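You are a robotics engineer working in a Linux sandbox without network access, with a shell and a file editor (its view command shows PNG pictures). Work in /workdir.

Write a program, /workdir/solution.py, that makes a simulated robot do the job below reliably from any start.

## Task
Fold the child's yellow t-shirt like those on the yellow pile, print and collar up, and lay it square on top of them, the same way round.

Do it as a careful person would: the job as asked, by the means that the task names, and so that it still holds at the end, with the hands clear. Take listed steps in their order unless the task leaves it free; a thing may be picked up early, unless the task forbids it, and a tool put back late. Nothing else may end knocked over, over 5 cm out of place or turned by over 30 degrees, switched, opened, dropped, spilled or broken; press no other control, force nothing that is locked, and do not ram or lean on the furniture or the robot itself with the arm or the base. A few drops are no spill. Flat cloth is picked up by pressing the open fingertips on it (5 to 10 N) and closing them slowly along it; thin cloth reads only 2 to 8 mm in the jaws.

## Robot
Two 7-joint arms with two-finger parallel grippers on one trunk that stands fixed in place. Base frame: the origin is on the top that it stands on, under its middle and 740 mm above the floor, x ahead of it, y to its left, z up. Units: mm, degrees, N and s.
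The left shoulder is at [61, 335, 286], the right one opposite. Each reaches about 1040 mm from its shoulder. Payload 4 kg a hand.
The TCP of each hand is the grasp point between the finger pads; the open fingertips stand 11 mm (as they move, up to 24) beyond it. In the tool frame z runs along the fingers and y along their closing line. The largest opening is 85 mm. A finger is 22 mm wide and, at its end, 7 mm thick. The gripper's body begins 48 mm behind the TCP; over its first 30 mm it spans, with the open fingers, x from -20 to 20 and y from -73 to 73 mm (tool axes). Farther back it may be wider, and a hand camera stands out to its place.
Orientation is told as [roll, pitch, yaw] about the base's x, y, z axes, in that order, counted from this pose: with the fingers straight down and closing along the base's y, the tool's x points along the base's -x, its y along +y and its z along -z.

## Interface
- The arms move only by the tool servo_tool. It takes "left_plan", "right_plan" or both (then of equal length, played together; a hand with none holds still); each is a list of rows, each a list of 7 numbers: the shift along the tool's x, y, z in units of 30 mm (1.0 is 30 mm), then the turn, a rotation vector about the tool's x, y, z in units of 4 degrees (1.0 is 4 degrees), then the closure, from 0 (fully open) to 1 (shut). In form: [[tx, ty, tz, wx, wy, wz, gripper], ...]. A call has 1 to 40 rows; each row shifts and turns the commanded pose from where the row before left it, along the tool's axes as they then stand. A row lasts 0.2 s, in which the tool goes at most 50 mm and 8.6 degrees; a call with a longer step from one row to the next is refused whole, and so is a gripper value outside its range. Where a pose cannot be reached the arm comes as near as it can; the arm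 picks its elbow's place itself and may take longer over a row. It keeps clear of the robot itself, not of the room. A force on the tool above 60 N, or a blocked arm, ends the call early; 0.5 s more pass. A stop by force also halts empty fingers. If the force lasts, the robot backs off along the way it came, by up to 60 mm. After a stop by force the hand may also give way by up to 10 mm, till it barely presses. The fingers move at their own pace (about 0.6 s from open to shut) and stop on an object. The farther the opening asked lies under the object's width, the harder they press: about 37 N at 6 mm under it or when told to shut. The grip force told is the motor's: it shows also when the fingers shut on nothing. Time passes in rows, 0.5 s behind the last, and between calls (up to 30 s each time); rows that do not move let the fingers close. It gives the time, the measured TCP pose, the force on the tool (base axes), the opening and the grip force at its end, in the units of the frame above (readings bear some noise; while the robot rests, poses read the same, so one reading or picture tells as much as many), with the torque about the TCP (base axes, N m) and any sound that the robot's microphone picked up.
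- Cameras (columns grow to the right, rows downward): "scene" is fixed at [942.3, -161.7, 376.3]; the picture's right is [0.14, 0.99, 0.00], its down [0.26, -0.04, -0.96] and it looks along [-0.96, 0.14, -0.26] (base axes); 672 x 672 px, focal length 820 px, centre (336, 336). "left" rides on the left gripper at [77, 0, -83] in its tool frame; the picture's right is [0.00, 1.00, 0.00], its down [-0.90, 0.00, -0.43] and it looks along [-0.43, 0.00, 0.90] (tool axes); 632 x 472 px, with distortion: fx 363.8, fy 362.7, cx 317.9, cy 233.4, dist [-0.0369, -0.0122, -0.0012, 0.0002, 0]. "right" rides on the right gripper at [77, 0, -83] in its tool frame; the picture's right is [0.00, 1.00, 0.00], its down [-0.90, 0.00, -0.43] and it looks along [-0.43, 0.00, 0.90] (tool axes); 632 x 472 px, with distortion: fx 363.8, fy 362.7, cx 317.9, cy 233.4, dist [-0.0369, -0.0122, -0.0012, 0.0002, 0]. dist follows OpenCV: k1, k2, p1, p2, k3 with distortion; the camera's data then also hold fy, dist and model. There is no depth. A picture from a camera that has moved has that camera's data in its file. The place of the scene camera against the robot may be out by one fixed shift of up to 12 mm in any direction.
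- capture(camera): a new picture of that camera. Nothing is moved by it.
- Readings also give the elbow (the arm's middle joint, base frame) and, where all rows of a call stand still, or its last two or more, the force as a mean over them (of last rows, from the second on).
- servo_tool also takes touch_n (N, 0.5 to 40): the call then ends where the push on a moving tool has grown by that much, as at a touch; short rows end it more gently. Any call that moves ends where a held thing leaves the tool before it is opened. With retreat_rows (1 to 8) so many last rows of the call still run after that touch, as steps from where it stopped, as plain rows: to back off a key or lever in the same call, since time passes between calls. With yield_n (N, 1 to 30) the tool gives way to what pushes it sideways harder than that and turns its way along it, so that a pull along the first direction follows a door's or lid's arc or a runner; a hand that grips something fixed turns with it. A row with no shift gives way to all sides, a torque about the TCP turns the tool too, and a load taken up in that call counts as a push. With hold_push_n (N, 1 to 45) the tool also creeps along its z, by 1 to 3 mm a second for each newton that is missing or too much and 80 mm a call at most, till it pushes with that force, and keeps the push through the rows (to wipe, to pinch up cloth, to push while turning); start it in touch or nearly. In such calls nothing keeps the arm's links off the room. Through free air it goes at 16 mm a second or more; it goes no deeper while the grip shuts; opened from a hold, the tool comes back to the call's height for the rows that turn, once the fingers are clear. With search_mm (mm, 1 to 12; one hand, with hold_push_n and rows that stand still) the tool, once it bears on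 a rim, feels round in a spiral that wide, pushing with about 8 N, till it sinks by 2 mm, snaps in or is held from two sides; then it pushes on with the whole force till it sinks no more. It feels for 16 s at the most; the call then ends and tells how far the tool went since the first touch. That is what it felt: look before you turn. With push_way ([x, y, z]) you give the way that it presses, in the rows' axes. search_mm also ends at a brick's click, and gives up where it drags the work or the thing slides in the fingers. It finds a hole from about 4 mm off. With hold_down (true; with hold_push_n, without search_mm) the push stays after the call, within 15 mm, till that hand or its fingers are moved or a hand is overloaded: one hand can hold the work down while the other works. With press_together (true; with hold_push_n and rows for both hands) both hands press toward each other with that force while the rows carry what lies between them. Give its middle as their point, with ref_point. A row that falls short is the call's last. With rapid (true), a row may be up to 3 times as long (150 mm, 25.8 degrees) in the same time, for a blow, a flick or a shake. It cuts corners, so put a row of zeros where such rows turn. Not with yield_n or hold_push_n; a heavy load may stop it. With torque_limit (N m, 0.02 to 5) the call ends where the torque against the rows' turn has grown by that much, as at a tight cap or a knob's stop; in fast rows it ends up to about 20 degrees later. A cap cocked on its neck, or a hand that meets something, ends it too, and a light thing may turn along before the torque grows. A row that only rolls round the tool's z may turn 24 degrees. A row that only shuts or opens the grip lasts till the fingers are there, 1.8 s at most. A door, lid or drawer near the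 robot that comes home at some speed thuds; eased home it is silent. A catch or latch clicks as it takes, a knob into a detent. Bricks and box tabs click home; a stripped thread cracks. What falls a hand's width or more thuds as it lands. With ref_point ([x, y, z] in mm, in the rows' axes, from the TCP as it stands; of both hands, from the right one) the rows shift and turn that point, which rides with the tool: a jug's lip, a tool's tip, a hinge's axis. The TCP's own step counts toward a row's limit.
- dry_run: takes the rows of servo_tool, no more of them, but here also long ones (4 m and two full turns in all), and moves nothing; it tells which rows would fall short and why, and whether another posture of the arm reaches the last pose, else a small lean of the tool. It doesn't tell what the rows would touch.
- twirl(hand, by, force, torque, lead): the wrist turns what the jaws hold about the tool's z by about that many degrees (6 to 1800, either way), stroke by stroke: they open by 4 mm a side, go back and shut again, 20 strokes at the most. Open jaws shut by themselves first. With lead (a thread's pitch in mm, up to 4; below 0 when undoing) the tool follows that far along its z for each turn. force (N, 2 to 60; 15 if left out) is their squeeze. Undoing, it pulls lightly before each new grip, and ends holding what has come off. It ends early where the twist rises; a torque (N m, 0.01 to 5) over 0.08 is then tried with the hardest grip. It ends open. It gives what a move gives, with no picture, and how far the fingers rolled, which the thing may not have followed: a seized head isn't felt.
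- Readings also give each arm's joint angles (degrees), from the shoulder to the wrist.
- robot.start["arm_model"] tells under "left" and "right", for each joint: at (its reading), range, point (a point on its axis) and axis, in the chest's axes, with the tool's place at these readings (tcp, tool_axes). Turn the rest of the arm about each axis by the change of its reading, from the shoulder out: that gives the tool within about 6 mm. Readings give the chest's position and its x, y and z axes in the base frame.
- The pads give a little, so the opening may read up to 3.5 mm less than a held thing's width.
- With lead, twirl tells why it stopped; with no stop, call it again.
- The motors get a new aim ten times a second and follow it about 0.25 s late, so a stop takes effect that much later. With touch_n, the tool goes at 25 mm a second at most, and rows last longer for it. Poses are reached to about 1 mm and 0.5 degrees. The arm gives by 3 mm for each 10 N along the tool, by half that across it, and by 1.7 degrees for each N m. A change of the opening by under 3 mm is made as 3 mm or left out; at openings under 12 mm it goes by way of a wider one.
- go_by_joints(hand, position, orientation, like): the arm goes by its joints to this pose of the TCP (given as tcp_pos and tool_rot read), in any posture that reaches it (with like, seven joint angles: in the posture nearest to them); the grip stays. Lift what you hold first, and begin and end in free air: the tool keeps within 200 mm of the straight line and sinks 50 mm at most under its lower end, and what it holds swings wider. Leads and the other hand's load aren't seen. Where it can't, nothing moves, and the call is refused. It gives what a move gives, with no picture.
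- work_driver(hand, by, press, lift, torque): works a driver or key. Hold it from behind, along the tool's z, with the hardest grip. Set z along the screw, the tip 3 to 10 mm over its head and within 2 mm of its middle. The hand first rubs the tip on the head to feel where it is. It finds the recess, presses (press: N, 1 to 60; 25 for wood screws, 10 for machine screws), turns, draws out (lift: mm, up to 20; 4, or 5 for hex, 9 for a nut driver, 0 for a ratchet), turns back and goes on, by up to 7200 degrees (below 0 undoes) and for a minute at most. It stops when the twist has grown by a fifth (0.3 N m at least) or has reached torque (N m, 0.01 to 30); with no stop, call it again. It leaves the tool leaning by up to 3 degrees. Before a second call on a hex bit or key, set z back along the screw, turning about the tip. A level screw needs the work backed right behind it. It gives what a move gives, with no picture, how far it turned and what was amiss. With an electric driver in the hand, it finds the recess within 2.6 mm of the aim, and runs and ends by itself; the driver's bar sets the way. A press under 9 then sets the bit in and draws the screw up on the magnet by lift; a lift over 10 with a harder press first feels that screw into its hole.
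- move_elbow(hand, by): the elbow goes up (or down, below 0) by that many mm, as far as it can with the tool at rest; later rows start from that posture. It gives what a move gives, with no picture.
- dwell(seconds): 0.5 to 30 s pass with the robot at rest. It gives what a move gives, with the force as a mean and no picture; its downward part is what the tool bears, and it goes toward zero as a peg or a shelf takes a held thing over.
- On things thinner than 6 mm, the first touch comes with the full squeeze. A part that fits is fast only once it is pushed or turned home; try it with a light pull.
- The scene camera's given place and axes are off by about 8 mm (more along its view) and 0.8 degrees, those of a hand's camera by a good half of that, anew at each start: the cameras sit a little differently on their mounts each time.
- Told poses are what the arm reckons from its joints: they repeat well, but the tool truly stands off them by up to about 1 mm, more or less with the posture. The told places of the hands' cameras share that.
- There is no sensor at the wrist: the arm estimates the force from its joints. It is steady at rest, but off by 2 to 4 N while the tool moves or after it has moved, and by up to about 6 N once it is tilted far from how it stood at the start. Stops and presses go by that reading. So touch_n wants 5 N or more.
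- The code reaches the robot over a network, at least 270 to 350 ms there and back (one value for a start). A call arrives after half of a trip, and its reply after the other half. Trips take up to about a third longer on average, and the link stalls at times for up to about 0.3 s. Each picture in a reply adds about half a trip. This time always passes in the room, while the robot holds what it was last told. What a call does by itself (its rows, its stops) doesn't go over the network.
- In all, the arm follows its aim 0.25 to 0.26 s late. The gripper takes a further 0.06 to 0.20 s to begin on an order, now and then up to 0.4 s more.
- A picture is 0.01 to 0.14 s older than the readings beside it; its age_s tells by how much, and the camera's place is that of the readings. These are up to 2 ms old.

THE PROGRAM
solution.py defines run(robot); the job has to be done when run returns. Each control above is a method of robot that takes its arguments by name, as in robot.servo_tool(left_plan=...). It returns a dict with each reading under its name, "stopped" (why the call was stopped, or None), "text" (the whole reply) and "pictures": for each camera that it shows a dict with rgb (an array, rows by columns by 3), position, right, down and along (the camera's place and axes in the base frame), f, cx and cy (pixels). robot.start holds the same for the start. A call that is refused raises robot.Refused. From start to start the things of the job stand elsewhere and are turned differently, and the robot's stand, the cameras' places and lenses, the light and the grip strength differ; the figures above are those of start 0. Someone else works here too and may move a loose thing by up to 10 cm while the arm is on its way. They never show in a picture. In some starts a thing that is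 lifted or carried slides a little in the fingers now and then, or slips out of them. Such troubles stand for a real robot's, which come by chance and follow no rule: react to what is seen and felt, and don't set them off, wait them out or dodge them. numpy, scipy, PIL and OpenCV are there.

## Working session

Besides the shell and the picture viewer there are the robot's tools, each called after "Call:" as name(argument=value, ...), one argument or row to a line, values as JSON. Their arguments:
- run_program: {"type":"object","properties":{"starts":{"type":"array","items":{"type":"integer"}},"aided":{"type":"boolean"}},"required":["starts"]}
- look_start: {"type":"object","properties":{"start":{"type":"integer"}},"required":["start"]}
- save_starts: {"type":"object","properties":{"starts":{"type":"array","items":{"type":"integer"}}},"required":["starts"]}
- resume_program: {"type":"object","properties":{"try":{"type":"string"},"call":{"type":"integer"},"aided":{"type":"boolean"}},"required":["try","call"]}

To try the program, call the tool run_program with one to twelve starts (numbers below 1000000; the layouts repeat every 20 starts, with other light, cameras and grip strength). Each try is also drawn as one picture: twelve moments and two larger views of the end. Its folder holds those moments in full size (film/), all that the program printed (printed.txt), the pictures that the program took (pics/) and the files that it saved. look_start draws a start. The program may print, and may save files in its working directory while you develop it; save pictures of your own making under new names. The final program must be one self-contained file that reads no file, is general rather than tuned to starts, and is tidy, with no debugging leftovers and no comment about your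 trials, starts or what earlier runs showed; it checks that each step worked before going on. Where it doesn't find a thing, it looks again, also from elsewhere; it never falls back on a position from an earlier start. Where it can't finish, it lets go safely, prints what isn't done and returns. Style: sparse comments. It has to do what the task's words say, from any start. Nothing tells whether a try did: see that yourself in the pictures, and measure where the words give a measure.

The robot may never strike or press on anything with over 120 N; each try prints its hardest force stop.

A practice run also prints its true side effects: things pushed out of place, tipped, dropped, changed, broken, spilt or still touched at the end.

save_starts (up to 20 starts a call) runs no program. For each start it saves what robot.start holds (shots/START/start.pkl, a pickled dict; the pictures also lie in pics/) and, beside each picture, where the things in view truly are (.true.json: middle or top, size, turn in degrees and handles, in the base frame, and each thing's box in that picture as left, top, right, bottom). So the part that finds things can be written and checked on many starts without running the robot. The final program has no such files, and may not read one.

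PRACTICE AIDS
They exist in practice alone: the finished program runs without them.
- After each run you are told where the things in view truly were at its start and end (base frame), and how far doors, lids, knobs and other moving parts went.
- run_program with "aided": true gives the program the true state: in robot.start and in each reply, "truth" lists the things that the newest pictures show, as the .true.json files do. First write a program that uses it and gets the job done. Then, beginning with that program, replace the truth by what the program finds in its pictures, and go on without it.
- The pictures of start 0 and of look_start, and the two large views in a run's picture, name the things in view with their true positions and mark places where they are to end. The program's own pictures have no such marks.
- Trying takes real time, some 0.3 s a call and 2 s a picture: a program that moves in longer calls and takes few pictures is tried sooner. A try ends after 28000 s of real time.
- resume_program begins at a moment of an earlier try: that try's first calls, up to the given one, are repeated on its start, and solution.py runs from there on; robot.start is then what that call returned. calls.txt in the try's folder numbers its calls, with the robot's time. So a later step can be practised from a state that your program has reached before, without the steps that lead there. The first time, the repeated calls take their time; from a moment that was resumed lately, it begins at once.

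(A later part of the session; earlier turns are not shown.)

Call:
run_program(
  starts=[2,3,4,5,9,15,17,0,19,11,12,6],
  aided=true,
)

```text
start 2: the program ran to its end; ended at 34 s after 18 calls; force stops 0; side effects: none; picture: runs/006_start2/film.png
truly, at the start (base frame, mm): yellow t-shirt middle [255.0, 10.0, 2.0], its own corners (two of the hem, then the upper outer ends) [[460.0, 161.0, 2.0], [460.0, -141.0, 3.0], [154.0, -220.0, 3.0], [154.0, 240.0, 3.0]], the middle of its top edge [75.0, 10.0, 2.0], 100% lying open; folded yellow t-shirt middle [357.0, 339.0, 30.0], turned 88.0 degrees; folded yellow t-shirt middle [363.0, 333.0, 10.0], turned 85.0 degrees
truly, at the end (base frame, mm): yellow t-shirt middle [260.0, 11.0, 7.0], its own corners (two of the hem, then the upper outer ends) [[459.0, 78.0, 11.0], [455.0, -40.0, 10.0], [166.0, 48.0, 17.0], [168.0, -14.0, 24.0]], the middle of its top edge [80.0, 5.0, 2.0], 58% lying open; folded yellow t-shirt middle [357.0, 339.0, 30.0], turned 88.0 degrees; folded yellow t-shirt middle [363.0, 333.0, 10.0], turned 85.0 degrees
  left [400.3, 400.3, 249.7] [0.0, 9.9, -0.1] F [0.7, 0.7, 0.6] w 20.5 0.0 J [-46.5, 23.7, -50.7, 98.3, 18.1, 77.3, 171.1]
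    right [369.8, 10.5, 330.2] [-0.1, 24.9, 0.2] F [-0.8, 2.0, 1.0] w 59.7 0.0 J [22.8, 39.0, -33.3, 57.2, 0.7, 104.7, 127.7]
   truth [([[461.0, 158.0, 2.0], [455.0, -40.0, 10.0], [167.0, 50.0, 18.0], [155.0, 235.0, 2.0]], [79.0, 4.0, 2.0], 22.0)]
side 1 pitch 24 {'left': array([170.  , 216.81,   0.  ]), 'right': array([440., 137.,   0.])}
[down] t=21.5 wall=107 stop=None
    left [180.0, 234.5, 26.9] [-4.1, 23.9, -2.0] F [1.4, 1.3, 12.0] w 30.7 0.4 J [-10.4, 44.4, -38.3, 141.1, 30.3, 26.7, 127.1]
    right [440.0, 154.6, 25.1] [-4.0, 0.0, -0.2] F [0.5, -0.9, 4.7] w 30.0 0.1 J [44.6, 61.8, -19.9, 60.8, 22.0, 64.1, 114.4]
   truth [([[462.0, 158.0, 2.0], [455.0, -40.0, 10.0], [167.0, 51.0, 18.0], [155.0, 235.0, 2.0]], [79.0, 4.0, 2.0], 22.0)]
[shut] t=23.5 wall=130 stop=None
    left [180.1, 218.3, 27.1] [-4.3, 23.9, -2.0] F [0.9, 1.4, 6.0] w 2.0 23.7 J [-7.7, 44.7, -39.1, 140.2, 29.1, 26.4, 125.2]
    right [439.9, 140.5, 26.3] [-4.0, -0.2, 0.0] F [-0.1, 1.2, 4.6] w 1.7 23.6 J [43.4, 60.2, -19.9, 64.4, 22.4, 62.2, 114.4]
   truth [([[461.0, 140.0, 1.0], [456.0, -41.0, 10.0], [168.0, 51.0, 18.0], [156.0, 226.0, 3.0]], [80.0, 5.0, 2.0], 22.0)]
[over] t=26.7 wall=167 stop=None
    left [170.6, -11.7, 39.5] [-0.3, 0.2, -0.1] F [-1.1, 0.9, 0.5] w 2.0 23.8 J [52.0, 37.0, -27.2, 122.1, 35.0, 28.3, 74.1]
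    right [439.2, 54.1, 30.9] [39.9, 0.0, 0.1] F [1.9, 1.3, 2.7] w 0.0 23.8 J [-3.9, 60.9, -46.5, 110.4, 23.2, 4.4, 139.1]
   truth [([[457.0, 79.0, 12.0], [456.0, -41.0, 10.0], [166.0, 45.0, 18.0], [162.0, -9.0, 14.0]], [80.0, 5.0, 2.0], 32.0)]
[off] t=28.5 wall=182 stop=None
    left [170.5, -26.1, 90.1] [-0.3, 0.1, 0.0] F [-0.9, 1.0, 0.4] w 20.1 0.0 J [47.8, 32.4, -34.2, 117.3, 28.8, 38.3, 79.2]
    right [439.5, 38.8, 81.4] [39.8, 0.0, 0.0] F [2.6, 1.7, 1.5] w 20.1 0.1 J [-9.0, 55.7, -52.3, 111.3, 22.5, 10.6, 137.6]
   truth [([[459.0, 78.0, 11.0], [455.0, -40.0, 10.0], [166.0, 48.0, 17.0], [168.0, -14.0, 24.0]], [80.0, 5.0, 2.0], 27.0)]
[look] t=33.4 wall=190 stop=None
    left [400.5, 400.9, 249.8] [-0.4, 10.0, 0.0] F [-0.8, 1.4, 0.1] w 20.1 0.1 J [-40.8, 21.2, -41.1, 98.3, 13.8, 76.2, 175.9]
    right [369.9, 9.6, 330.3] [0.0, 25.0, -0.1] F [0.2, 1.2, 1.6] w 60.1 0.1 J [18.9, 40.9, -42.8, 57.2, 5.8, 104.6, 123.3]
   truth [([[459.0, 78.0, 11.0], [455.0, -40.0, 10.0], [166.0, 48.0, 17.0], [168.0, -14.0, 24.0]], [80.0, 5.0, 2.0], 27.0)]

start 3: the program ran to its end; ended at 42 s after 18 calls; force stops 0; side effects: none; picture: runs/006_start3/film.png
truly, at the start (base frame, mm): yellow t-shirt middle [255.0, 10.0, 2.0], its own corners (two of the hem, then the upper outer ends) [[460.0, 161.0, 2.0], [460.0, -141.0, 3.0], [154.0, -220.0, 3.0], [154.0, 240.0, 3.0]], the middle of its top edge [75.0, 10.0, 2.0], 100% lying open; folded yellow t-shirt middle [282.0, 363.0, 30.0], turned 103.0 degrees; folded yellow t-shirt middle [289.0, 359.0, 10.0], turned 100.0 degrees
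truly, at the end (base frame, mm): yellow t-shirt middle [261.0, 16.0, 7.0], its own corners (two of the hem, then the upper outer ends) [[467.0, 104.0, 16.0], [455.0, -38.0, 18.0], [165.0, 54.0, 11.0], [169.0, -10.0, 16.0]], the middle of its top edge [81.0, 10.0, 2.0], 60% lying open; folded yellow t-shirt middle [282.0, 363.0, 30.0], turned 103.0 degrees; folded yellow t-shirt middle [289.0, 359.0, 10.0], turned 100.0 degrees
truly, parts that move: brown mailer right inner wall turns from 90 (shut) to 0 (open) degrees: 0 at the start, 0 to 0 on the way, 0 at the end
4] [-0.4, 9.7, -0.1] F [0.7, -1.8, -1.2] w 20.5 0.0 J [-56.1, 31.8, -70.0, 98.2, 27.5, 81.5, 160.0]
    right [369.4, 10.4, 330.2] [0.1, 25.1, 0.2] F [-2.3, 2.6, -2.3] w 59.7 0.1 J [22.9, 38.8, -32.8, 57.4, 0.2, 104.5, 127.9]
   truth [([[464.0, 146.0, 2.0], [455.0, -46.0, 17.0], [165.0, 40.0, 16.0], [158.0, 227.0, 2.0]], [80.0, -3.0, 2.0], 27.0)]
side 1 pitch 24 {'left': array([170.  , 216.81,   0.  ]), 'right': array([440., 137.,   0.])}
[down] t=27.3 wall=167 stop=None
    left [179.3, 234.5, 27.0] [-4.1, 23.9, -1.7] F [0.4, -1.4, 8.9] w 30.4 0.5 J [-14.7, 47.4, -45.0, 141.2, 39.0, 29.6, 116.7]
    right [439.6, 154.0, 25.0] [-4.0, 0.1, 0.0] F [-2.5, -0.1, 3.5] w 30.4 0.1 J [44.7, 61.7, -19.5, 60.9, 21.6, 64.0, 114.8]
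   truth [([[464.0, 146.0, 2.0], [455.0, -46.0, 17.0], [165.0, 40.0, 16.0], [159.0, 227.0, 2.0]], [80.0, -3.0, 2.0], 27.0)]
[shut] t=30.7 wall=189 stop=None
    left [179.7, 233.9, 27.5] [-4.5, 24.0, -1.7] F [-1.3, -3.3, 4.6] w 1.5 30.6 J [-15.3, 47.5, -45.4, 141.1, 38.8, 29.8, 117.1]
    right [439.5, 154.1, 25.7] [-4.1, -0.1, -0.1] F [-1.9, 1.2, 2.6] w 0.0 23.7 J [44.8, 61.6, -19.4, 60.8, 21.7, 64.1, 114.6]
   truth [([[464.0, 157.0, 2.0], [456.0, -38.0, 18.0], [167.0, 52.0, 16.0], [158.0, 235.0, 1.0]], [81.0, 9.0, 2.0], 27.0)]
[over] t=34.0 wall=214 stop=None
    left [169.8, -10.7, 40.1] [0.0, -0.2, 0.0] F [-0.7, 0.9, -0.7] w 1.5 31.0 J [48.6, 38.5, -32.8, 122.1, 41.6, 30.9, 67.3]
    right [439.0, 53.6, 31.1] [39.9, 0.2, 0.0] F [-2.4, 0.4, -0.4] w 0.0 24.6 J [-4.0, 60.9, -46.6, 110.3, 23.0, 4.5, 139.2]
   truth [([[467.0, 103.0, 14.0], [456.0, -38.0, 18.0], [165.0, 52.0, 13.0], [162.0, -8.0, 8.0]], [81.0, 10.0, 2.0], 27.0)]
[off] t=36.1 wall=223 stop=None
    left [170.0, -25.1, 90.1] [-0.1, -0.2, 0.0] F [-0.1, -2.0, -0.6] w 19.8 0.1 J [44.1, 34.2, -40.3, 117.2, 34.3, 40.6, 73.5]
    right [439.3, 38.5, 81.3] [39.9, 0.3, -0.1] F [-2.3, -0.6, -1.3] w 20.1 0.0 J [-9.1, 55.8, -52.4, 111.3, 22.3, 10.7, 137.8]
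   truth [([[467.0, 104.0, 16.0], [455.0, -38.0, 18.0], [165.0, 54.0, 11.0], [169.0, -10.0, 16.0]], [81.0, 10.0, 2.0], 27.0)]
[look] t=41.2 wall=229 stop=None
    left [399.5, 401.5, 249.6] [0.0, 10.0, -0.1] F [0.5, -3.0, -1.0] w 19.8 0.1 J [-40.0, 20.7, -40.0, 98.5, 13.7, 76.0, 176.2]
    right [369.8, 9.7, 330.3] [-0.1, 25.2, -0.2] F [0.0, -0.2, 0.1] w 60.0 0.0 J [18.8, 41.2, -43.3, 57.1, 6.0, 104.8, 123.0]
   truth [([[467.0, 104.0, 16.0], [455.0, -38.0, 18.0], [165.0, 54.0, 11.0], [169.0, -10.0, 16.0]], [81.0, 10.0, 2.0], 27.0)]

start 4: the program ran to its end; ended at 35 s after 18 calls; force stops 0; side effects: none; picture: runs/006_start4/film.png
truly, at the start (base frame, mm): yellow t-shirt middle [255.0, 10.0, 2.0], its own corners (two of the hem, then the upper outer ends) [[460.0, 161.0, 2.0], [460.0, -141.0, 3.0], [154.0, -220.0, 3.0], [154.0, 240.0, 3.0]], the middle of its top edge [75.0, 10.0, 2.0], 100% lying open; folded yellow t-shirt middle [361.0, 334.0, 30.0], turned 98.0 degrees; folded yellow t-shirt middle [368.0, 329.0, 10.0], turned 96.0 degrees
truly, at the end (base frame, mm): yellow t-shirt middle [265.0, 10.0, 7.0], its own corners (two of the hem, then the upper outer ends) [[459.0, 55.0, 10.0], [459.0, -38.0, 13.0], [166.0, 40.0, 13.0], [172.0, -3.0, 23.0]], the middle of its top edge [86.0, 11.0, 2.0], 58% lying open; folded yellow t-shirt middle [361.0, 334.0, 30.0], turned 98.0 degrees; folded yellow t-shirt middle [368.0, 329.0, 10.0], turned 96.0 degrees
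8, 399.7, 249.8] [-0.1, 9.9, -0.1] F [0.8, -2.0, 0.9] w 20.3 0.0 J [-49.1, 25.4, -55.5, 98.1, 20.1, 78.1, 168.5]
    right [369.7, 9.0, 329.3] [0.0, 25.1, 0.1] F [-0.4, -1.1, 0.4] w 59.7 0.0 J [22.9, 38.7, -32.3, 57.6, 0.0, 104.4, 128.2]
   truth [([[463.0, 158.0, 2.0], [456.0, -38.0, 13.0], [162.0, 34.0, 16.0], [155.0, 234.0, 2.0]], [80.0, 2.0, 2.0], 21.0)]
side 1 pitch 24 {'left': array([170.  , 216.81,   0.  ]), 'right': array([440., 137.,   0.])}
[down] t=22.1 wall=117 stop=None
    left [179.6, 234.7, 26.7] [-4.3, 24.0, -1.9] F [2.8, -2.7, 6.1] w 30.4 0.4 J [-10.4, 44.2, -37.9, 141.2, 29.6, 26.5, 128.0]
    right [440.4, 153.5, 24.6] [-3.9, 0.1, -0.2] F [-0.3, -1.5, 3.8] w 29.9 0.1 J [44.7, 61.6, -19.2, 61.0, 21.2, 63.8, 115.0]
   truth [([[463.0, 158.0, 2.0], [456.0, -38.0, 13.0], [162.0, 34.0, 16.0], [155.0, 234.0, 2.0]], [80.0, 2.0, 2.0], 21.0)]
[shut] t=24.2 wall=138 stop=None
    left [179.6, 218.7, 27.2] [-4.0, 24.0, -1.7] F [0.9, 0.3, 4.0] w 1.7 30.8 J [-7.3, 44.5, -38.7, 140.2, 28.3, 26.4, 125.6]
    right [439.8, 140.0, 26.2] [-3.7, -0.1, 0.3] F [0.0, 1.2, 1.8] w 2.0 30.6 J [43.5, 59.9, -19.3, 64.9, 21.7, 61.5, 115.2]
   truth [([[460.0, 140.0, 6.0], [458.0, -37.0, 13.0], [167.0, 40.0, 16.0], [156.0, 223.0, 1.0]], [84.0, 9.0, 2.0], 21.0)]
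[over] t=27.4 wall=174 stop=None
    left [169.9, -10.4, 40.4] [-0.3, 0.0, -0.3] F [0.0, -0.4, -0.7] w 1.7 30.7 J [52.3, 36.7, -27.0, 122.5, 35.0, 28.0, 74.2]
    right [439.9, 68.8, 36.3] [-0.3, 0.0, -0.2] F [1.6, 0.8, -1.1] w 2.0 29.8 J [34.7, 52.0, -21.2, 82.4, 22.2, 50.0, 116.9]
   truth [([[461.0, 70.0, 13.0], [458.0, -38.0, 12.0], [166.0, 38.0, 14.0], [168.0, -4.0, 15.0]], [86.0, 11.0, 2.0], 36.0)]
[off] t=29.2 wall=190 stop=None
    left [170.1, -24.7, 90.5] [-0.3, -0.1, -0.2] F [-0.8, -0.8, -1.5] w 19.7 0.1 J [48.1, 32.1, -33.9, 117.6, 28.8, 38.2, 79.2]
    right [440.7, 53.6, 86.6] [-0.3, -0.1, -0.2] F [0.3, -0.4, -1.4] w 20.0 0.1 J [32.2, 46.6, -23.3, 83.1, 20.9, 54.7, 118.7]
   truth [([[459.0, 55.0, 10.0], [459.0, -38.0, 13.0], [166.0, 40.0, 13.0], [172.0, -3.0, 23.0]], [86.0, 11.0, 2.0], 35.0)]
[look] t=34.3 wall=199 stop=None
    left [400.2, 399.2, 249.4] [0.1, 9.8, -0.2] F [0.3, -1.0, 0.1] w 19.7 0.0 J [-40.9, 21.0, -41.8, 98.6, 14.3, 75.9, 175.2]
    right [370.5, 9.7, 330.3] [-0.3, 24.8, -0.1] F [0.1, 0.0, 0.9] w 59.7 0.0 J [23.0, 38.8, -32.6, 57.2, 0.5, 104.7, 127.7]
   truth [([[459.0, 55.0, 10.0], [459.0, -38.0, 13.0], [166.0, 40.0, 13.0], [172.0, -3.0, 23.0]], [86.0, 11.0, 2.0], 35.0)]

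start 5: the program ran to its end; ended at 34 s after 18 calls; force stops 0; side effects: none; picture: runs/006_start5/film.png
truly, at the start (base frame, mm): yellow t-shirt middle [255.0, 10.0, 2.0], its own corners (two of the hem, then the upper outer ends) [[460.0, 161.0, 2.0], [460.0, -141.0, 3.0], [154.0, -220.0, 3.0], [154.0, 240.0, 3.0]], the middle of its top edge [75.0, 10.0, 2.0], 100% lying open; folded yellow t-shirt middle [283.0, 353.0, 30.0], turned 100.0 degrees; folded yellow t-shirt middle [290.0, 349.0, 10.0], turned 97.0 degrees; indigo packet middle [265.0, -510.0, 11.0], turned 98.0 degrees
truly, at the end (base frame, mm): yellow t-shirt middle [261.0, 10.0, 7.0], its own corners (two of the hem, then the upper outer ends) [[452.0, 25.0, 10.0], [453.0, -31.0, 13.0], [170.0, 59.0, 10.0], [157.0, -10.0, 20.0]], the middle of its top edge [84.0, 16.0, 2.0], 53% lying open; folded yellow t-shirt middle [283.0, 353.0, 30.0], turned 100.0 degrees; folded yellow t-shirt middle [290.0, 349.0, 10.0], turned 97.0 degrees
truly, parts that move: brown mailer right inner wall turns from 90 (shut) to 0 (open) degrees: 0 at the start, 0 to 0 on the way, 0 at the end
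400.1, 249.5] [-0.1, 9.9, 0.0] F [-0.5, 0.9, -0.9] w 20.1 0.0 J [-52.7, 27.9, -62.1, 98.4, 23.2, 79.3, 164.8]
    right [369.7, 10.6, 329.4] [-0.2, 25.0, -0.2] F [1.0, -0.7, 1.4] w 59.5 0.1 J [17.7, 42.3, -47.2, 57.0, 8.5, 104.9, 121.1]
   truth [([[457.0, 164.0, 2.0], [459.0, -12.0, 11.0], [162.0, 55.0, 11.0], [152.0, 237.0, 2.0]], [79.0, 4.0, 2.0], 23.0)]
side 1 pitch 24 {'left': array([170.  , 216.81,   0.  ]), 'right': array([440., 137.,   0.])}
[down] t=20.8 wall=109 stop=None
    left [178.7, 234.5, 27.0] [-4.2, 23.8, -1.8] F [1.8, 0.5, 8.1] w 32.5 1.4 J [-12.0, 45.3, -40.7, 141.5, 33.9, 27.2, 122.7]
    right [440.8, 153.8, 24.6] [-3.8, 0.1, -0.1] F [-0.2, -0.7, 4.6] w 30.1 0.7 J [39.8, 64.1, -31.7, 60.6, 33.3, 66.7, 108.6]
   truth [([[457.0, 164.0, 2.0], [459.0, -12.0, 11.0], [162.0, 55.0, 11.0], [152.0, 237.0, 2.0]], [79.0, 4.0, 2.0], 23.0)]
[shut] t=22.8 wall=128 stop=None
    left [179.0, 218.3, 27.5] [-4.3, 23.9, -1.8] F [-0.2, 1.7, 3.6] w 1.6 41.7 J [-9.4, 45.7, -41.6, 140.4, 32.6, 27.3, 121.0]
    right [440.1, 140.4, 25.8] [-3.8, -0.2, -0.1] F [1.2, 2.0, 3.3] w 2.5 41.6 J [38.5, 62.5, -31.6, 64.4, 33.6, 64.7, 108.1]
   truth [([[450.0, 139.0, 4.0], [460.0, -14.0, 11.0], [166.0, 59.0, 12.0], [156.0, 226.0, 6.0]], [81.0, 9.0, 2.0], 22.0)]
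[over] t=26.0 wall=160 stop=None
    left [169.7, -11.4, 40.6] [-0.3, -0.2, 0.1] F [-1.0, -1.4, 2.7] w 1.6 42.2 J [51.1, 37.3, -29.2, 122.3, 37.9, 29.1, 70.8]
    right [440.2, 53.9, 30.4] [39.9, 0.0, 0.2] F [1.5, 0.9, 1.7] w 2.5 41.6 J [-4.8, 61.9, -48.2, 110.1, 39.3, 5.4, 123.9]
   truth [([[450.0, 68.0, 14.0], [460.0, -15.0, 11.0], [166.0, 58.0, 12.0], [156.0, -3.0, 17.0]], [82.0, 11.0, 2.0], 25.0)]
[off] t=27.8 wall=178 stop=None
    left [170.3, -55.9, 71.0] [-0.1, 0.0, 0.1] F [-0.8, -0.3, -1.5] w 19.5 0.1 J [50.1, 37.7, -34.4, 112.8, 32.9, 39.3, 74.8]
    right [439.9, 8.3, 59.5] [39.7, -0.1, 0.1] F [0.9, 1.3, 0.1] w 20.5 0.1 J [-14.3, 59.9, -54.5, 113.7, 40.3, 10.5, 125.6]
   truth [([[452.0, 25.0, 10.0], [453.0, -31.0, 13.0], [170.0, 59.0, 10.0], [157.0, -10.0, 20.0]], [84.0, 16.0, 2.0], 27.0)]
[look] t=33.3 wall=188 stop=None
    left [400.5, 399.7, 249.8] [-0.1, 10.0, -0.1] F [-1.1, -1.2, -0.6] w 19.5 0.1 J [-41.0, 21.3, -41.9, 98.3, 14.4, 76.3, 175.1]
    right [369.9, 9.2, 329.5] [0.1, 25.2, 0.1] F [3.6, -1.4, 0.6] w 60.1 0.0 J [15.1, 44.5, -55.3, 57.1, 13.1, 105.4, 117.7]
   truth [([[452.0, 25.0, 10.0], [453.0, -31.0, 13.0], [170.0, 59.0, 10.0], [157.0, -10.0, 20.0]], [84.0, 16.0, 2.0], 27.0)]

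start 9: the program ran to its end; ended at 33 s after 18 calls; force stops 0; side effects: none; picture: runs/006_start9/film.png
truly, at the start (base frame, mm): yellow t-shirt middle [255.0, 10.0, 2.0], its own corners (two of the hem, then the upper outer ends) [[460.0, 161.0, 2.0], [460.0, -141.0, 3.0], [154.0, -220.0, 3.0], [154.0, 240.0, 3.0]], the middle of its top edge [75.0, 10.0, 2.0], 100% lying open; folded yellow t-shirt middle [359.0, 349.0, 30.0], turned 102.0 degrees; folded yellow t-shirt middle [367.0, 344.0, 10.0], turned 99.0 degrees
truly, at the end (base frame, mm): yellow t-shirt middle [262.0, 10.0, 7.0], its own corners (two of the hem, then the upper outer ends) [[459.0, 44.0, 15.0], [456.0, -39.0, 10.0], [164.0, 44.0, 10.0], [171.0, -18.0, 17.0]], the middle of its top edge [82.0, 12.0, 2.0], 59% lying open; folded yellow t-shirt middle [359.0, 349.0, 30.0], turned 102.0 degrees; folded yellow t-shirt middle [367.0, 344.0, 10.0], turned 99.0 degrees
9.2, 400.3, 250.8] [-0.3, 9.9, 0.0] F [2.0, -1.4, -1.2] w 20.3 0.1 J [-41.0, 20.8, -41.2, 98.5, 13.7, 76.1, 176.0]
    right [369.9, 9.8, 329.5] [0.2, 24.9, 0.1] F [-1.0, -0.8, -2.4] w 59.7 0.1 J [17.1, 42.3, -48.2, 57.3, 8.9, 104.6, 121.1]
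   truth [([[462.0, 158.0, 2.0], [456.0, -40.0, 10.0], [162.0, 40.0, 13.0], [155.0, 237.0, 2.0]], [79.0, 5.0, 2.0], 21.0)]
side 1 pitch 24 {'left': array([170.  , 216.81,   0.  ]), 'right': array([440., 137.,   0.])}
[down] t=20.3 wall=104 stop=None
    left [179.0, 234.2, 27.0] [-4.0, 23.9, -1.6] F [2.7, -1.8, 7.3] w 30.4 0.3 J [-7.1, 42.5, -33.6, 141.4, 23.5, 24.8, 134.3]
    right [439.9, 153.6, 24.9] [-4.0, 0.0, 0.0] F [-1.8, -0.2, 4.5] w 29.6 0.1 J [39.7, 64.2, -32.3, 60.6, 33.9, 67.1, 108.3]
   truth [([[462.0, 158.0, 2.0], [456.0, -40.0, 10.0], [162.0, 40.0, 13.0], [156.0, 236.0, 3.0]], [79.0, 5.0, 2.0], 21.0)]
[shut] t=22.3 wall=124 stop=None
    left [179.4, 218.8, 27.8] [-4.3, 23.9, -1.8] F [2.5, 0.5, 3.9] w 1.6 35.1 J [-4.3, 42.4, -33.7, 140.5, 20.8, 24.6, 134.3]
    right [439.6, 139.9, 25.9] [-3.8, 0.0, -0.1] F [-0.7, 2.0, 2.9] w 1.6 34.9 J [38.2, 62.7, -32.4, 64.2, 34.1, 65.2, 107.9]
   truth [([[460.0, 139.0, 5.0], [456.0, -39.0, 10.0], [166.0, 45.0, 14.0], [158.0, 225.0, 5.0]], [81.0, 11.0, 2.0], 21.0)]
[over] t=25.5 wall=161 stop=None
    left [169.5, -11.6, 39.3] [-0.1, -0.2, 0.1] F [1.0, 0.6, 1.3] w 1.6 35.0 J [56.2, 35.9, -21.9, 122.3, 29.6, 26.7, 78.8]
    right [439.8, 68.8, 35.8] [0.1, 0.2, -0.2] F [-0.3, 0.5, 1.6] w 1.6 34.7 J [27.9, 55.0, -34.0, 82.3, 34.6, 53.4, 108.3]
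   truth [([[460.0, 69.0, 15.0], [456.0, -39.0, 10.0], [164.0, 43.0, 11.0], [168.0, -3.0, 15.0]], [82.0, 12.0, 2.0], 45.0)]
[off] t=27.3 wall=174 stop=None
    left [170.1, -56.2, 70.5] [-0.1, -0.2, 0.1] F [-0.8, -1.3, -0.7] w 19.5 0.0 J [55.5, 35.7, -26.4, 113.0, 25.9, 36.9, 81.3]
    right [439.5, 23.5, 66.1] [0.1, 0.1, -0.2] F [0.2, 0.1, -0.5] w 20.3 0.2 J [22.2, 49.4, -35.9, 88.8, 33.7, 52.9, 110.5]
   truth [([[459.0, 44.0, 15.0], [456.0, -39.0, 10.0], [164.0, 44.0, 10.0], [171.0, -18.0, 17.0]], [82.0, 12.0, 2.0], 29.0)]
[look] t=32.6 wall=183 stop=None
    left [400.2, 399.2, 250.0] [-0.1, 10.0, 0.0] F [1.1, -2.4, 0.3] w 19.5 0.0 J [-40.6, 21.0, -41.3, 98.4, 14.0, 76.1, 175.4]
    right [370.3, 10.6, 329.6] [0.0, 25.0, 0.0] F [0.6, -0.4, -2.1] w 59.3 0.1 J [17.3, 42.7, -48.6, 56.9, 9.2, 105.0, 120.7]
   truth [([[459.0, 44.0, 15.0], [456.0, -39.0, 10.0], [164.0, 44.0, 10.0], [171.0, -18.0, 17.0]], [82.0, 12.0, 2.0], 29.0)]

start 15: the program ran to its end; ended at 36 s after 18 calls; force stops 0; side effects: none; picture: runs/006_start15/film.png
truly, at the start (base frame, mm): yellow t-shirt middle [255.0, 10.0, 2.0], its own corners (two of the hem, then the upper outer ends) [[460.0, 161.0, 2.0], [460.0, -141.0, 3.0], [154.0, -220.0, 3.0], [154.0, 240.0, 3.0]], the middle of its top edge [75.0, 10.0, 2.0], 100% lying open; folded yellow t-shirt middle [363.0, 282.0, 30.0], turned 100.0 degrees; folded yellow t-shirt middle [370.0, 277.0, 10.0], turned 98.0 degrees
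truly, at the end (base frame, mm): yellow t-shirt middle [259.0, 8.0, 7.0], its own corners (two of the hem, then the upper outer ends) [[454.0, 45.0, 23.0], [455.0, -46.0, 17.0], [169.0, 49.0, 14.0], [158.0, -23.0, 21.0]], the middle of its top edge [82.0, 11.0, 2.0], 54% lying open; folded yellow t-shirt middle [363.0, 282.0, 30.0], turned 100.0 degrees; folded yellow t-shirt middle [370.0, 277.0, 10.0], turned 98.0 degrees
 [400.0, 400.4, 249.9] [-0.1, 9.8, -0.2] F [1.6, 0.8, 0.0] w 19.9 0.1 J [-45.8, 23.1, -49.2, 98.4, 17.2, 76.9, 172.1]
    right [370.2, 9.6, 330.2] [0.0, 25.0, -0.1] F [-0.7, -0.6, -1.3] w 59.3 0.0 J [22.6, 38.8, -33.1, 57.4, 0.5, 104.5, 127.6]
   truth [([[448.0, 174.0, 2.0], [462.0, -11.0, 18.0], [166.0, 45.0, 18.0], [152.0, 237.0, 1.0]], [81.0, 4.0, 2.0], 23.0)]
side 1 pitch 23 {'left': array([170.  , 208.81,   0.  ]), 'right': array([440., 131.,   0.])}
[down] t=21.9 wall=132 stop=None
    left [178.3, 230.8, 26.0] [-4.0, 23.0, -1.6] F [0.3, 0.2, 9.7] w 40.8 0.7 J [-7.8, 43.2, -36.1, 142.0, 28.4, 24.2, 128.0]
    right [440.4, 151.2, 25.8] [-3.7, -0.1, 0.0] F [0.3, -1.2, 6.0] w 36.5 0.6 J [44.1, 61.2, -20.0, 61.9, 22.1, 63.3, 114.6]
   truth [([[449.0, 174.0, 0.0], [462.0, -11.0, 18.0], [166.0, 45.0, 18.0], [152.0, 237.0, 1.0]], [81.0, 4.0, 2.0], 23.0)]
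[shut] t=24.0 wall=153 stop=None
    left [179.6, 210.8, 27.6] [-4.3, 23.0, -1.9] F [1.4, 1.4, 4.0] w 1.9 40.2 J [-4.9, 43.5, -37.6, 140.6, 26.8, 24.6, 126.0]
    right [439.9, 133.4, 26.4] [-3.7, -0.2, 0.0] F [0.0, 1.0, 3.0] w 4.8 7.6 J [42.6, 59.4, -20.0, 66.3, 22.4, 60.9, 114.6]
   truth [([[449.0, 140.0, 1.0], [463.0, -14.0, 18.0], [170.0, 50.0, 19.0], [155.0, 218.0, 9.0]], [81.0, 9.0, 2.0], 23.0)]
[over] t=28.0 wall=195 stop=None
    left [170.3, -1.9, 39.6] [-0.2, 0.1, 0.0] F [0.3, -0.6, 1.0] w 1.9 39.9 J [52.7, 36.0, -25.3, 123.8, 33.6, 26.7, 75.7]
    right [439.9, 59.6, 30.3] [39.8, 0.0, -0.1] F [-0.1, -1.8, 0.4] w 4.3 7.7 J [-3.0, 60.9, -46.2, 109.8, 23.3, 4.2, 138.3]
   truth [([[448.0, 87.0, 14.0], [464.0, -14.0, 18.0], [168.0, 48.0, 15.0], [155.0, 5.0, 16.0]], [81.0, 9.0, 2.0], 37.0)]
[off] t=29.9 wall=209 stop=None
    left [169.9, -46.4, 70.2] [-0.2, 0.1, -0.1] F [1.6, 1.6, 0.5] w 19.9 0.1 J [53.1, 35.5, -28.8, 114.7, 27.9, 36.4, 79.8]
    right [439.4, 13.9, 60.6] [39.8, -0.1, -0.1] F [-0.4, -0.2, -1.1] w 19.7 0.1 J [-12.0, 57.9, -51.3, 113.6, 24.9, 8.5, 139.3]
   truth [([[454.0, 45.0, 23.0], [455.0, -46.0, 17.0], [170.0, 49.0, 14.0], [158.0, -23.0, 21.0]], [82.0, 11.0, 2.0], 28.0)]
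[look] t=35.5 wall=219 stop=None
    left [400.5, 399.9, 250.1] [-0.1, 9.9, 0.2] F [2.2, 1.7, -0.1] w 19.9 0.1 J [-41.0, 21.1, -41.7, 98.4, 14.1, 76.1, 175.2]
    right [369.5, 8.6, 329.9] [-0.1, 25.1, -0.1] F [0.6, -1.2, -1.4] w 59.5 0.2 J [18.8, 41.0, -43.2, 57.3, 6.0, 104.7, 123.2]
   truth [([[454.0, 45.0, 23.0], [455.0, -46.0, 17.0], [169.0, 49.0, 14.0], [158.0, -23.0, 21.0]], [82.0, 11.0, 2.0], 28.0)]

start 17: the program ran to its end; ended at 33 s after 18 calls; force stops 0; side effects: none; picture: runs/006_start17/film.png
truly, at the start (base frame, mm): yellow t-shirt middle [255.0, 10.0, 2.0], its own corners (two of the hem, then the upper outer ends) [[460.0, 161.0, 2.0], [460.0, -141.0, 3.0], [154.0, -220.0, 3.0], [154.0, 240.0, 3.0]], the middle of its top edge [75.0, 10.0, 2.0], 100% lying open; folded yellow t-shirt middle [364.0, 332.0, 30.0], turned 86.0 degrees; folded yellow t-shirt middle [369.0, 326.0, 10.0], turned 83.0 degrees
truly, at the end (base frame, mm): yellow t-shirt middle [261.0, 14.0, 7.0], its own corners (two of the hem, then the upper outer ends) [[455.0, 60.0, 14.0], [460.0, -42.0, 13.0], [201.0, 7.0, 21.0], [210.0, 36.0, 33.0]], the middle of its top edge [80.0, 11.0, 2.0], 58% lying open; folded yellow t-shirt middle [364.0, 332.0, 30.0], turned 86.0 degrees; folded yellow t-shirt middle [369.0, 326.0, 10.0], turned 83.0 degrees
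left [399.3, 401.1, 250.2] [-0.4, 10.0, 0.0] F [-0.9, 2.4, -1.1] w 19.5 0.1 J [-59.1, 42.3, -85.0, 97.9, 37.2, 89.0, 147.9]
    right [370.4, 9.6, 330.0] [0.1, 24.9, -0.2] F [1.2, 0.6, 0.9] w 59.1 0.0 J [15.4, 44.0, -53.9, 57.0, 12.3, 105.3, 118.1]
   truth [([[462.0, 156.0, 2.0], [458.0, -46.0, 13.0], [202.0, 11.0, 38.0], [156.0, 237.0, 2.0]], [77.0, 6.0, 2.0], 41.0)]
side 1 pitch 15 {'left': array([205.   , 195.985,   0.   ]), 'right': array([440., 137.,   0.])}
[down] t=20.7 wall=116 stop=None
    left [211.5, 214.0, 26.4] [-3.8, 14.8, -0.8] F [0.0, 1.6, 6.9] w 32.1 0.1 J [-14.2, 47.2, -52.7, 141.9, 57.2, 30.1, 93.0]
    right [440.7, 153.5, 25.0] [-4.1, -0.1, -0.2] F [0.2, -1.0, 5.1] w 30.0 0.0 J [38.3, 65.3, -36.4, 60.4, 38.0, 68.5, 106.1]
   truth [([[462.0, 156.0, 2.0], [458.0, -46.0, 13.0], [202.0, 11.0, 38.0], [156.0, 237.0, 2.0]], [77.0, 6.0, 2.0], 41.0)]
[shut] t=22.7 wall=138 stop=None
    left [211.6, 197.6, 27.3] [-4.1, 14.9, -1.0] F [-0.1, 2.6, 2.3] w 3.3 3.6 J [-11.6, 47.6, -53.4, 140.6, 56.0, 30.4, 91.8]
    right [440.4, 140.2, 25.9] [-3.6, 0.0, -0.2] F [0.6, 2.7, 4.1] w 2.4 10.9 J [36.5, 63.8, -36.6, 64.2, 38.0, 66.3, 105.7]
   truth [([[460.0, 140.0, 2.0], [460.0, -42.0, 13.0], [203.0, 17.0, 38.0], [171.0, 231.0, 11.0]], [79.0, 10.0, 2.0], 40.0)]
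[over] t=25.9 wall=166 stop=None
    left [205.8, 10.1, 39.5] [0.2, 0.1, 0.1] F [0.2, 1.4, -1.4] w 2.7 3.0 J [33.6, 43.1, -45.7, 122.7, 53.6, 37.3, 62.2]
    right [439.9, 53.2, 30.9] [40.2, 0.0, 0.0] F [1.1, 1.3, -0.8] w 2.1 10.2 J [-5.5, 62.4, -49.1, 110.3, 46.1, 5.6, 117.4]
   truth [([[454.0, 74.0, 9.0], [460.0, -42.0, 13.0], [202.0, 8.0, 10.0], [208.0, 33.0, 33.0]], [80.0, 11.0, 2.0], 43.0)]
[off] t=27.9 wall=179 stop=None
    left [205.3, -4.7, 89.6] [0.1, 0.0, 0.1] F [-0.9, 0.4, -1.1] w 19.5 0.1 J [29.9, 39.1, -53.1, 118.0, 44.8, 45.7, 69.2]
    right [439.9, 38.5, 80.7] [40.0, 0.1, 0.0] F [-0.3, 0.8, -1.0] w 20.1 0.1 J [-11.6, 59.1, -57.5, 111.2, 44.3, 13.2, 117.6]
   truth [([[455.0, 60.0, 14.0], [460.0, -42.0, 13.0], [201.0, 7.0, 21.0], [210.0, 36.0, 33.0]], [80.0, 11.0, 2.0], 41.0)]
[look] t=32.3 wall=187 stop=None
    left [400.7, 400.0, 249.7] [-0.1, 9.9, 0.0] F [0.1, 0.9, -1.5] w 19.5 0.1 J [-58.7, 43.5, -86.2, 97.9, 38.3, 89.9, 146.3]
    right [370.1, 9.3, 329.6] [-0.2, 25.0, -0.2] F [0.3, 0.1, 0.4] w 59.1 0.1 J [14.0, 46.1, -60.1, 56.8, 16.3, 106.2, 115.0]
   truth [([[455.0, 60.0, 14.0], [460.0, -42.0, 13.0], [201.0, 7.0, 21.0], [210.0, 36.0, 33.0]], [80.0, 11.0, 2.0], 41.0)]

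start 0: the program ran to its end; ended at 37 s after 18 calls; force stops 0; side effects: none; picture: runs/006_start0/film.png
truly, at the start (base frame, mm): yellow t-shirt middle [255.0, -40.0, 2.0], its own corners (two of the hem, then the upper outer ends) [[460.0, 111.0, 2.0], [460.0, -191.0, 3.0], [154.0, -270.0, 3.0], [154.0, 190.0, 3.0]], the middle of its top edge [75.0, -40.0, 2.0], 100% lying open; folded yellow t-shirt middle [367.0, 256.0, 30.0], turned 89.0 degrees; folded yellow t-shirt middle [372.0, 250.0, 10.0], turned 86.0 degrees
truly, at the end (base frame, mm): yellow t-shirt middle [260.0, -41.0, 6.0], its own corners (two of the hem, then the upper outer ends) [[458.0, 18.0, 18.0], [455.0, -94.0, 10.0], [164.0, -14.0, 10.0], [158.0, -59.0, 18.0]], the middle of its top edge [81.0, -42.0, 2.0], 59% lying open; folded yellow t-shirt middle [367.0, 256.0, 30.0], turned 89.0 degrees; folded yellow t-shirt middle [372.0, 250.0, 10.0], turned 86.0 degrees
.7, 249.0] [0.0, 10.0, 0.0] F [-0.9, -0.1, -1.0] w 19.6 0.1 J [-40.8, 21.3, -41.8, 98.4, 14.4, 76.1, 175.0]
    right [369.9, -40.6, 329.8] [0.2, 24.8, -0.1] F [0.7, 0.2, -0.6] w 59.3 0.0 J [13.8, 35.3, -38.0, 65.4, 2.1, 102.1, 130.5]
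   truth [([[462.0, 106.0, 2.0], [455.0, -94.0, 10.0], [163.0, -18.0, 13.0], [155.0, 184.0, 2.0]], [79.0, -47.0, 2.0], 24.0)]
side 1 pitch 18 {'left': array([170.  , 166.81,   0.  ]), 'right': array([440.,  87.,   0.])}
[down] t=21.8 wall=114 stop=None
    left [177.8, 184.6, 26.4] [-3.9, 17.8, -1.4] F [1.0, 0.5, 10.8] w 30.8 0.5 J [7.1, 39.2, -31.9, 142.9, 22.9, 16.8, 123.0]
    right [439.7, 103.6, 24.6] [-3.9, -0.2, 0.0] F [0.5, 0.4, 3.2] w 30.0 0.2 J [38.4, 57.7, -23.6, 72.5, 26.5, 58.2, 112.5]
   truth [([[462.0, 107.0, 2.0], [455.0, -94.0, 10.0], [163.0, -18.0, 13.0], [155.0, 185.0, 2.0]], [79.0, -47.0, 2.0], 24.0)]
[shut] t=24.4 wall=140 stop=None
    left [177.5, 169.2, 26.8] [-4.2, 17.8, -1.4] F [0.6, 3.2, 3.9] w 2.1 7.3 J [9.1, 39.5, -32.8, 141.6, 21.7, 17.2, 121.4]
    right [439.6, 88.7, 26.2] [-3.7, -0.3, 0.0] F [0.3, 2.8, 3.2] w 1.5 36.5 J [37.1, 56.2, -23.7, 75.8, 26.9, 56.3, 112.5]
   truth [([[460.0, 88.0, 2.0], [456.0, -94.0, 10.0], [165.0, -15.0, 13.0], [155.0, 168.0, 1.0]], [80.0, -43.0, 2.0], 24.0)]
[over] t=28.3 wall=180 stop=None
    left [170.4, -59.8, 39.9] [0.0, 0.1, -0.1] F [0.0, 0.0, -1.1] w 2.1 7.8 J [59.2, 39.0, -21.0, 113.4, 24.9, 32.0, 82.8]
    right [440.2, 3.2, 30.2] [40.2, 0.2, 0.1] F [0.8, -0.6, 2.1] w 1.1 36.9 J [-12.9, 62.2, -49.5, 113.9, 29.7, 6.1, 138.8]
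   truth [([[454.0, 22.0, 13.0], [456.0, -94.0, 10.0], [164.0, -16.0, 10.0], [156.0, -55.0, 15.0]], [81.0, -42.0, 2.0], 27.0)]
[off] t=30.2 wall=193 stop=None
    left [170.6, -74.8, 89.5] [-0.1, 0.1, -0.1] F [0.7, 0.0, -1.2] w 19.9 0.0 J [56.9, 34.7, -25.4, 108.5, 21.4, 41.3, 85.5]
    right [439.6, -11.8, 80.6] [40.1, 0.1, 0.0] F [1.6, -0.7, -1.0] w 20.3 0.0 J [-18.5, 57.4, -56.3, 114.8, 28.4, 12.7, 137.5]
   truth [([[458.0, 18.0, 18.0], [455.0, -94.0, 10.0], [164.0, -14.0, 10.0], [158.0, -59.0, 18.0]], [81.0, -42.0, 2.0], 28.0)]
[look] t=36.0 wall=202 stop=None
    left [400.1, 400.3, 249.1] [0.0, 9.8, 0.0] F [0.1, 0.3, -0.1] w 19.9 0.1 J [-41.1, 21.1, -41.8, 98.6, 14.3, 75.9, 175.3]
    right [369.6, -41.4, 330.0] [0.1, 24.8, 0.4] F [1.9, 0.0, -2.1] w 60.0 0.0 J [9.1, 38.6, -50.3, 65.1, 8.5, 102.8, 125.1]
   truth [([[458.0, 18.0, 18.0], [455.0, -94.0, 10.0], [164.0, -14.0, 10.0], [158.0, -59.0, 18.0]], [81.0, -42.0, 2.0], 28.0)]

start 19: the program ran to its end; ended at 36 s after 18 calls; force stops 0; side effects: none; picture: runs/006_start19/film.png
truly, at the start (base frame, mm): yellow t-shirt middle [255.0, -40.0, 2.0], its own corners (two of the hem, then the upper outer ends) [[460.0, 111.0, 2.0], [460.0, -191.0, 3.0], [154.0, -270.0, 3.0], [154.0, 190.0, 3.0]], the middle of its top edge [75.0, -40.0, 2.0], 100% lying open; folded yellow t-shirt middle [342.0, 262.0, 30.0], turned 99.0 degrees; folded yellow t-shirt middle [349.0, 257.0, 10.0], turned 97.0 degrees
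truly, at the end (base frame, mm): yellow t-shirt middle [261.0, -38.0, 7.0], its own corners (two of the hem, then the upper outer ends) [[454.0, 32.0, 14.0], [460.0, -94.0, 13.0], [181.0, 5.0, 16.0], [161.0, -56.0, 16.0]], the middle of its top edge [80.0, -42.0, 2.0], 56% lying open; folded yellow t-shirt middle [342.0, 262.0, 30.0], turned 99.0 degrees; folded yellow t-shirt middle [349.0, 257.0, 10.0], turned 97.0 degrees
ft [399.4, 401.1, 248.8] [-0.2, 9.7, 0.0] F [-0.4, 0.7, 1.5] w 20.4 0.2 J [-41.7, 21.1, -42.3, 98.8, 14.3, 75.7, 175.4]
    right [370.1, -39.3, 330.1] [0.0, 25.0, 0.0] F [1.2, 3.8, 0.9] w 59.7 0.1 J [5.8, 42.8, -61.7, 64.5, 14.9, 104.1, 118.5]
   truth [([[462.0, 106.0, 2.0], [460.0, -94.0, 13.0], [179.0, 3.0, 22.0], [156.0, 186.0, 2.0]], [79.0, -45.0, 2.0], 23.0)]
side 1 pitch 18 {'left': array([170.  , 166.81,   0.  ]), 'right': array([440.,  87.,   0.])}
[down] t=22.5 wall=120 stop=None
    left [177.2, 185.1, 26.8] [-4.0, 17.8, -1.5] F [0.0, 0.0, 9.4] w 32.0 0.3 J [6.9, 39.1, -32.0, 143.0, 23.0, 16.7, 123.1]
    right [440.1, 104.4, 25.1] [-3.7, -0.2, 0.2] F [0.5, 1.6, 4.4] w 30.4 0.5 J [30.2, 63.1, -43.2, 72.0, 45.1, 65.1, 101.7]
   truth [([[462.0, 107.0, 2.0], [460.0, -94.0, 13.0], [179.0, 3.0, 22.0], [156.0, 186.0, 2.0]], [79.0, -45.0, 2.0], 23.0)]
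[shut] t=24.5 wall=142 stop=None
    left [177.1, 169.0, 27.0] [-3.9, 17.9, -1.3] F [1.8, 2.2, 6.2] w 1.5 40.6 J [9.4, 39.4, -32.9, 141.4, 21.6, 17.6, 121.2]
    right [440.2, 90.5, 26.1] [-4.0, -0.3, 0.3] F [1.4, 2.4, 3.9] w 1.5 40.8 J [28.8, 62.0, -43.1, 74.6, 45.3, 64.1, 101.5]
   truth [([[461.0, 89.0, 3.0], [460.0, -94.0, 13.0], [181.0, 5.0, 22.0], [157.0, 172.0, 4.0]], [79.0, -43.0, 2.0], 23.0)]
[over] t=27.8 wall=177 stop=None
    left [169.5, -68.5, 37.6] [20.1, -0.1, 0.0] F [-0.2, -1.2, -0.5] w 1.5 40.9 J [61.0, 52.2, -28.5, 90.7, 27.1, 65.2, 79.7]
    right [440.5, 4.7, 31.0] [40.1, 0.0, 0.2] F [1.3, 3.1, 0.6] w 1.2 40.7 J [-14.7, 64.5, -53.5, 113.7, 55.3, 8.9, 114.4]
   truth [([[452.0, 33.0, 9.0], [460.0, -94.0, 13.0], [180.0, 5.0, 16.0], [161.0, -53.0, 6.0]], [80.0, -43.0, 2.0], 38.0)]
[off] t=29.7 wall=190 stop=None
    left [169.6, -83.4, 88.1] [20.1, -0.1, 0.0] F [-1.5, 0.4, -2.5] w 19.6 0.0 J [60.8, 48.8, -30.3, 86.0, 24.9, 72.8, 81.7]
    right [440.3, -11.3, 81.1] [40.2, -0.2, 0.0] F [-0.8, 3.2, 2.1] w 20.1 0.1 J [-21.3, 62.0, -63.1, 114.7, 52.0, 17.2, 116.0]
   truth [([[454.0, 32.0, 14.0], [460.0, -94.0, 13.0], [181.0, 5.0, 16.0], [161.0, -56.0, 16.0]], [80.0, -42.0, 2.0], 39.0)]
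[look] t=35.8 wall=197 stop=None
    left [399.4, 399.6, 250.0] [0.1, 9.8, 0.0] F [-0.4, 0.6, 0.6] w 19.6 0.1 J [-40.8, 20.8, -41.5, 98.7, 14.1, 75.9, 175.4]
    right [370.2, -41.2, 330.0] [0.1, 25.0, 0.1] F [-1.1, 1.6, -0.3] w 59.7 0.2 J [4.1, 45.0, -67.8, 64.7, 18.5, 104.9, 115.4]
   truth [([[454.0, 32.0, 14.0], [460.0, -94.0, 13.0], [181.0, 5.0, 16.0], [161.0, -56.0, 16.0]], [80.0, -42.0, 2.0], 39.0)]

start 11: the program ran to its end; ended at 37 s after 18 calls; force stops 0; side effects: none; picture: runs/006_start11/film.png
truly, at the start (base frame, mm): yellow t-shirt middle [255.0, 110.0, 2.0], its own corners (two of the hem, then the upper outer ends) [[460.0, 261.0, 2.0], [460.0, -41.0, 3.0], [154.0, -120.0, 3.0], [154.0, 340.0, 3.0]], the middle of its top edge [75.0, 110.0, 2.0], 100% lying open; folded yellow t-shirt middle [351.0, 400.0, 30.0], turned 93.0 degrees; folded yellow t-shirt middle [357.0, 394.0, 10.0], turned 90.0 degrees
truly, at the end (base frame, mm): yellow t-shirt middle [259.0, 89.0, 5.0], its own corners (two of the hem, then the upper outer ends) [[456.0, 147.0, 17.0], [464.0, -36.0, 2.0], [157.0, -117.0, 2.0], [172.0, 92.0, 20.0]], the middle of its top edge [80.0, 114.0, 2.0], 80% lying open; folded yellow t-shirt middle [351.0, 400.0, 30.0], turned 93.0 degrees; folded yellow t-shirt middle [357.0, 394.0, 10.0], turned 90.0 degrees
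truly, parts that move: brown mailer right inner wall turns from 90 (shut) to 0 (open) degrees: 0 at the start, 0 to 0 on the way, 0 at the end
[-0.4, 1.5, -1.0] w 60.1 0.0 J [42.2, 48.2, -9.1, 34.5, -13.2, 113.8, 127.4]
   truth [([[460.0, 261.0, 2.0], [460.0, -41.0, 3.0], [154.0, -120.0, 3.0], [154.0, 340.0, 3.0]], [75.0, 110.0, 2.0], 8.0)]
side 1 pitch 29 {'left': array([170.  , 316.81,   0.  ]), 'right': array([440., 237.,   0.])}
[down] t=25.1 wall=48 stop=None
    left [182.2, 333.4, 27.5] [-4.0, 28.8, -1.7] F [-1.4, 1.6, 1.5] w 32.1 0.0 J [27.4, 46.7, 45.0, 140.9, -41.0, 42.8, -123.6]
    right [436.8, 253.1, 25.4] [-3.8, 0.4, 0.0] F [0.1, -0.5, 3.9] w 30.4 0.9 J [57.6, 74.4, -0.7, 27.6, 2.4, 81.5, 121.8]
   truth [([[460.0, 261.0, 2.0], [460.0, -41.0, 3.0], [154.0, -120.0, 3.0], [155.0, 340.0, 3.0]], [75.0, 110.0, 2.0], 8.0)]
[shut] t=27.2 wall=79 stop=None
    left [182.0, 317.2, 29.8] [-3.9, 28.6, -2.0] F [-0.4, 0.7, 2.0] w 2.0 5.8 J [30.8, 45.9, 44.6, 141.1, -41.7, 43.7, -126.2]
    right [436.9, 237.9, 26.7] [-3.9, 0.3, 0.2] F [-0.6, 1.7, 2.5] w 3.2 43.7 J [57.6, 71.1, 1.7, 34.9, 0.3, 77.5, 123.1]
   truth [([[455.0, 244.0, 5.0], [464.0, -35.0, 2.0], [158.0, -118.0, 3.0], [161.0, 329.0, 8.0]], [77.0, 111.0, 2.0], 13.0)]
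[over] t=30.8 wall=142 stop=None
    left [171.2, 88.4, 40.9] [0.6, -0.2, 0.0] F [-0.2, 0.2, -0.2] w 2.0 6.3 J [111.3, 44.7, 67.5, 140.5, -68.5, 43.7, -169.7]
    right [437.6, 159.7, 36.1] [19.9, 0.5, 0.4] F [-1.3, 0.6, 0.1] w 3.2 43.8 J [37.3, 51.5, -13.7, 85.6, -7.6, 30.2, 141.8]
   truth [([[455.0, 173.0, 19.0], [464.0, -36.0, 2.0], [157.0, -117.0, 2.0], [167.0, 101.0, 20.0]], [80.0, 114.0, 2.0], 36.0)]
   NOTE ["left hand out of reach, approached as far as the arm can: row 4 (row 4: the arm would meet the robot's body; short by 13.0 mm and 0.0 degrees)"]
[off] t=32.5 wall=164 stop=None
    left [171.0, 66.8, 38.9] [0.6, -0.2, 0.0] F [0.0, 1.3, -0.6] w 20.0 0.0 J [111.3, 44.6, 64.3, 137.1, -66.6, 43.0, -175.6]
    right [437.6, 124.9, 34.2] [20.0, 0.5, 0.4] F [-0.1, 1.0, -1.3] w 20.0 0.0 J [33.1, 49.7, -15.5, 91.2, -7.4, 27.2, 144.6]
   truth [([[456.0, 140.0, 12.0], [464.0, -36.0, 2.0], [157.0, -117.0, 2.0], [172.0, 92.0, 20.0]], [80.0, 114.0, 2.0], 32.0)]
[look] t=36.6 wall=184 stop=None
    left [399.8, 401.4, 249.6] [-0.2, 10.2, 0.1] F [-0.6, 0.4, 0.7] w 20.0 0.1 J [40.3, 31.0, 77.6, 101.0, -24.5, 81.7, -136.9]
    right [370.3, 109.4, 329.9] [0.0, 24.8, -0.4] F [-0.4, 0.8, -0.8] w 60.1 0.0 J [42.2, 47.7, -8.8, 35.2, -13.2, 113.3, 126.9]
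   truth [([[456.0, 147.0, 17.0], [464.0, -36.0, 2.0], [157.0, -117.0, 2.0], [172.0, 92.0, 20.0]], [80.0, 114.0, 2.0], 32.0)]

start 12: the program ran to its end; ended at 37 s after 18 calls; force stops 0; side effects: none; picture: runs/006_start12/film.png
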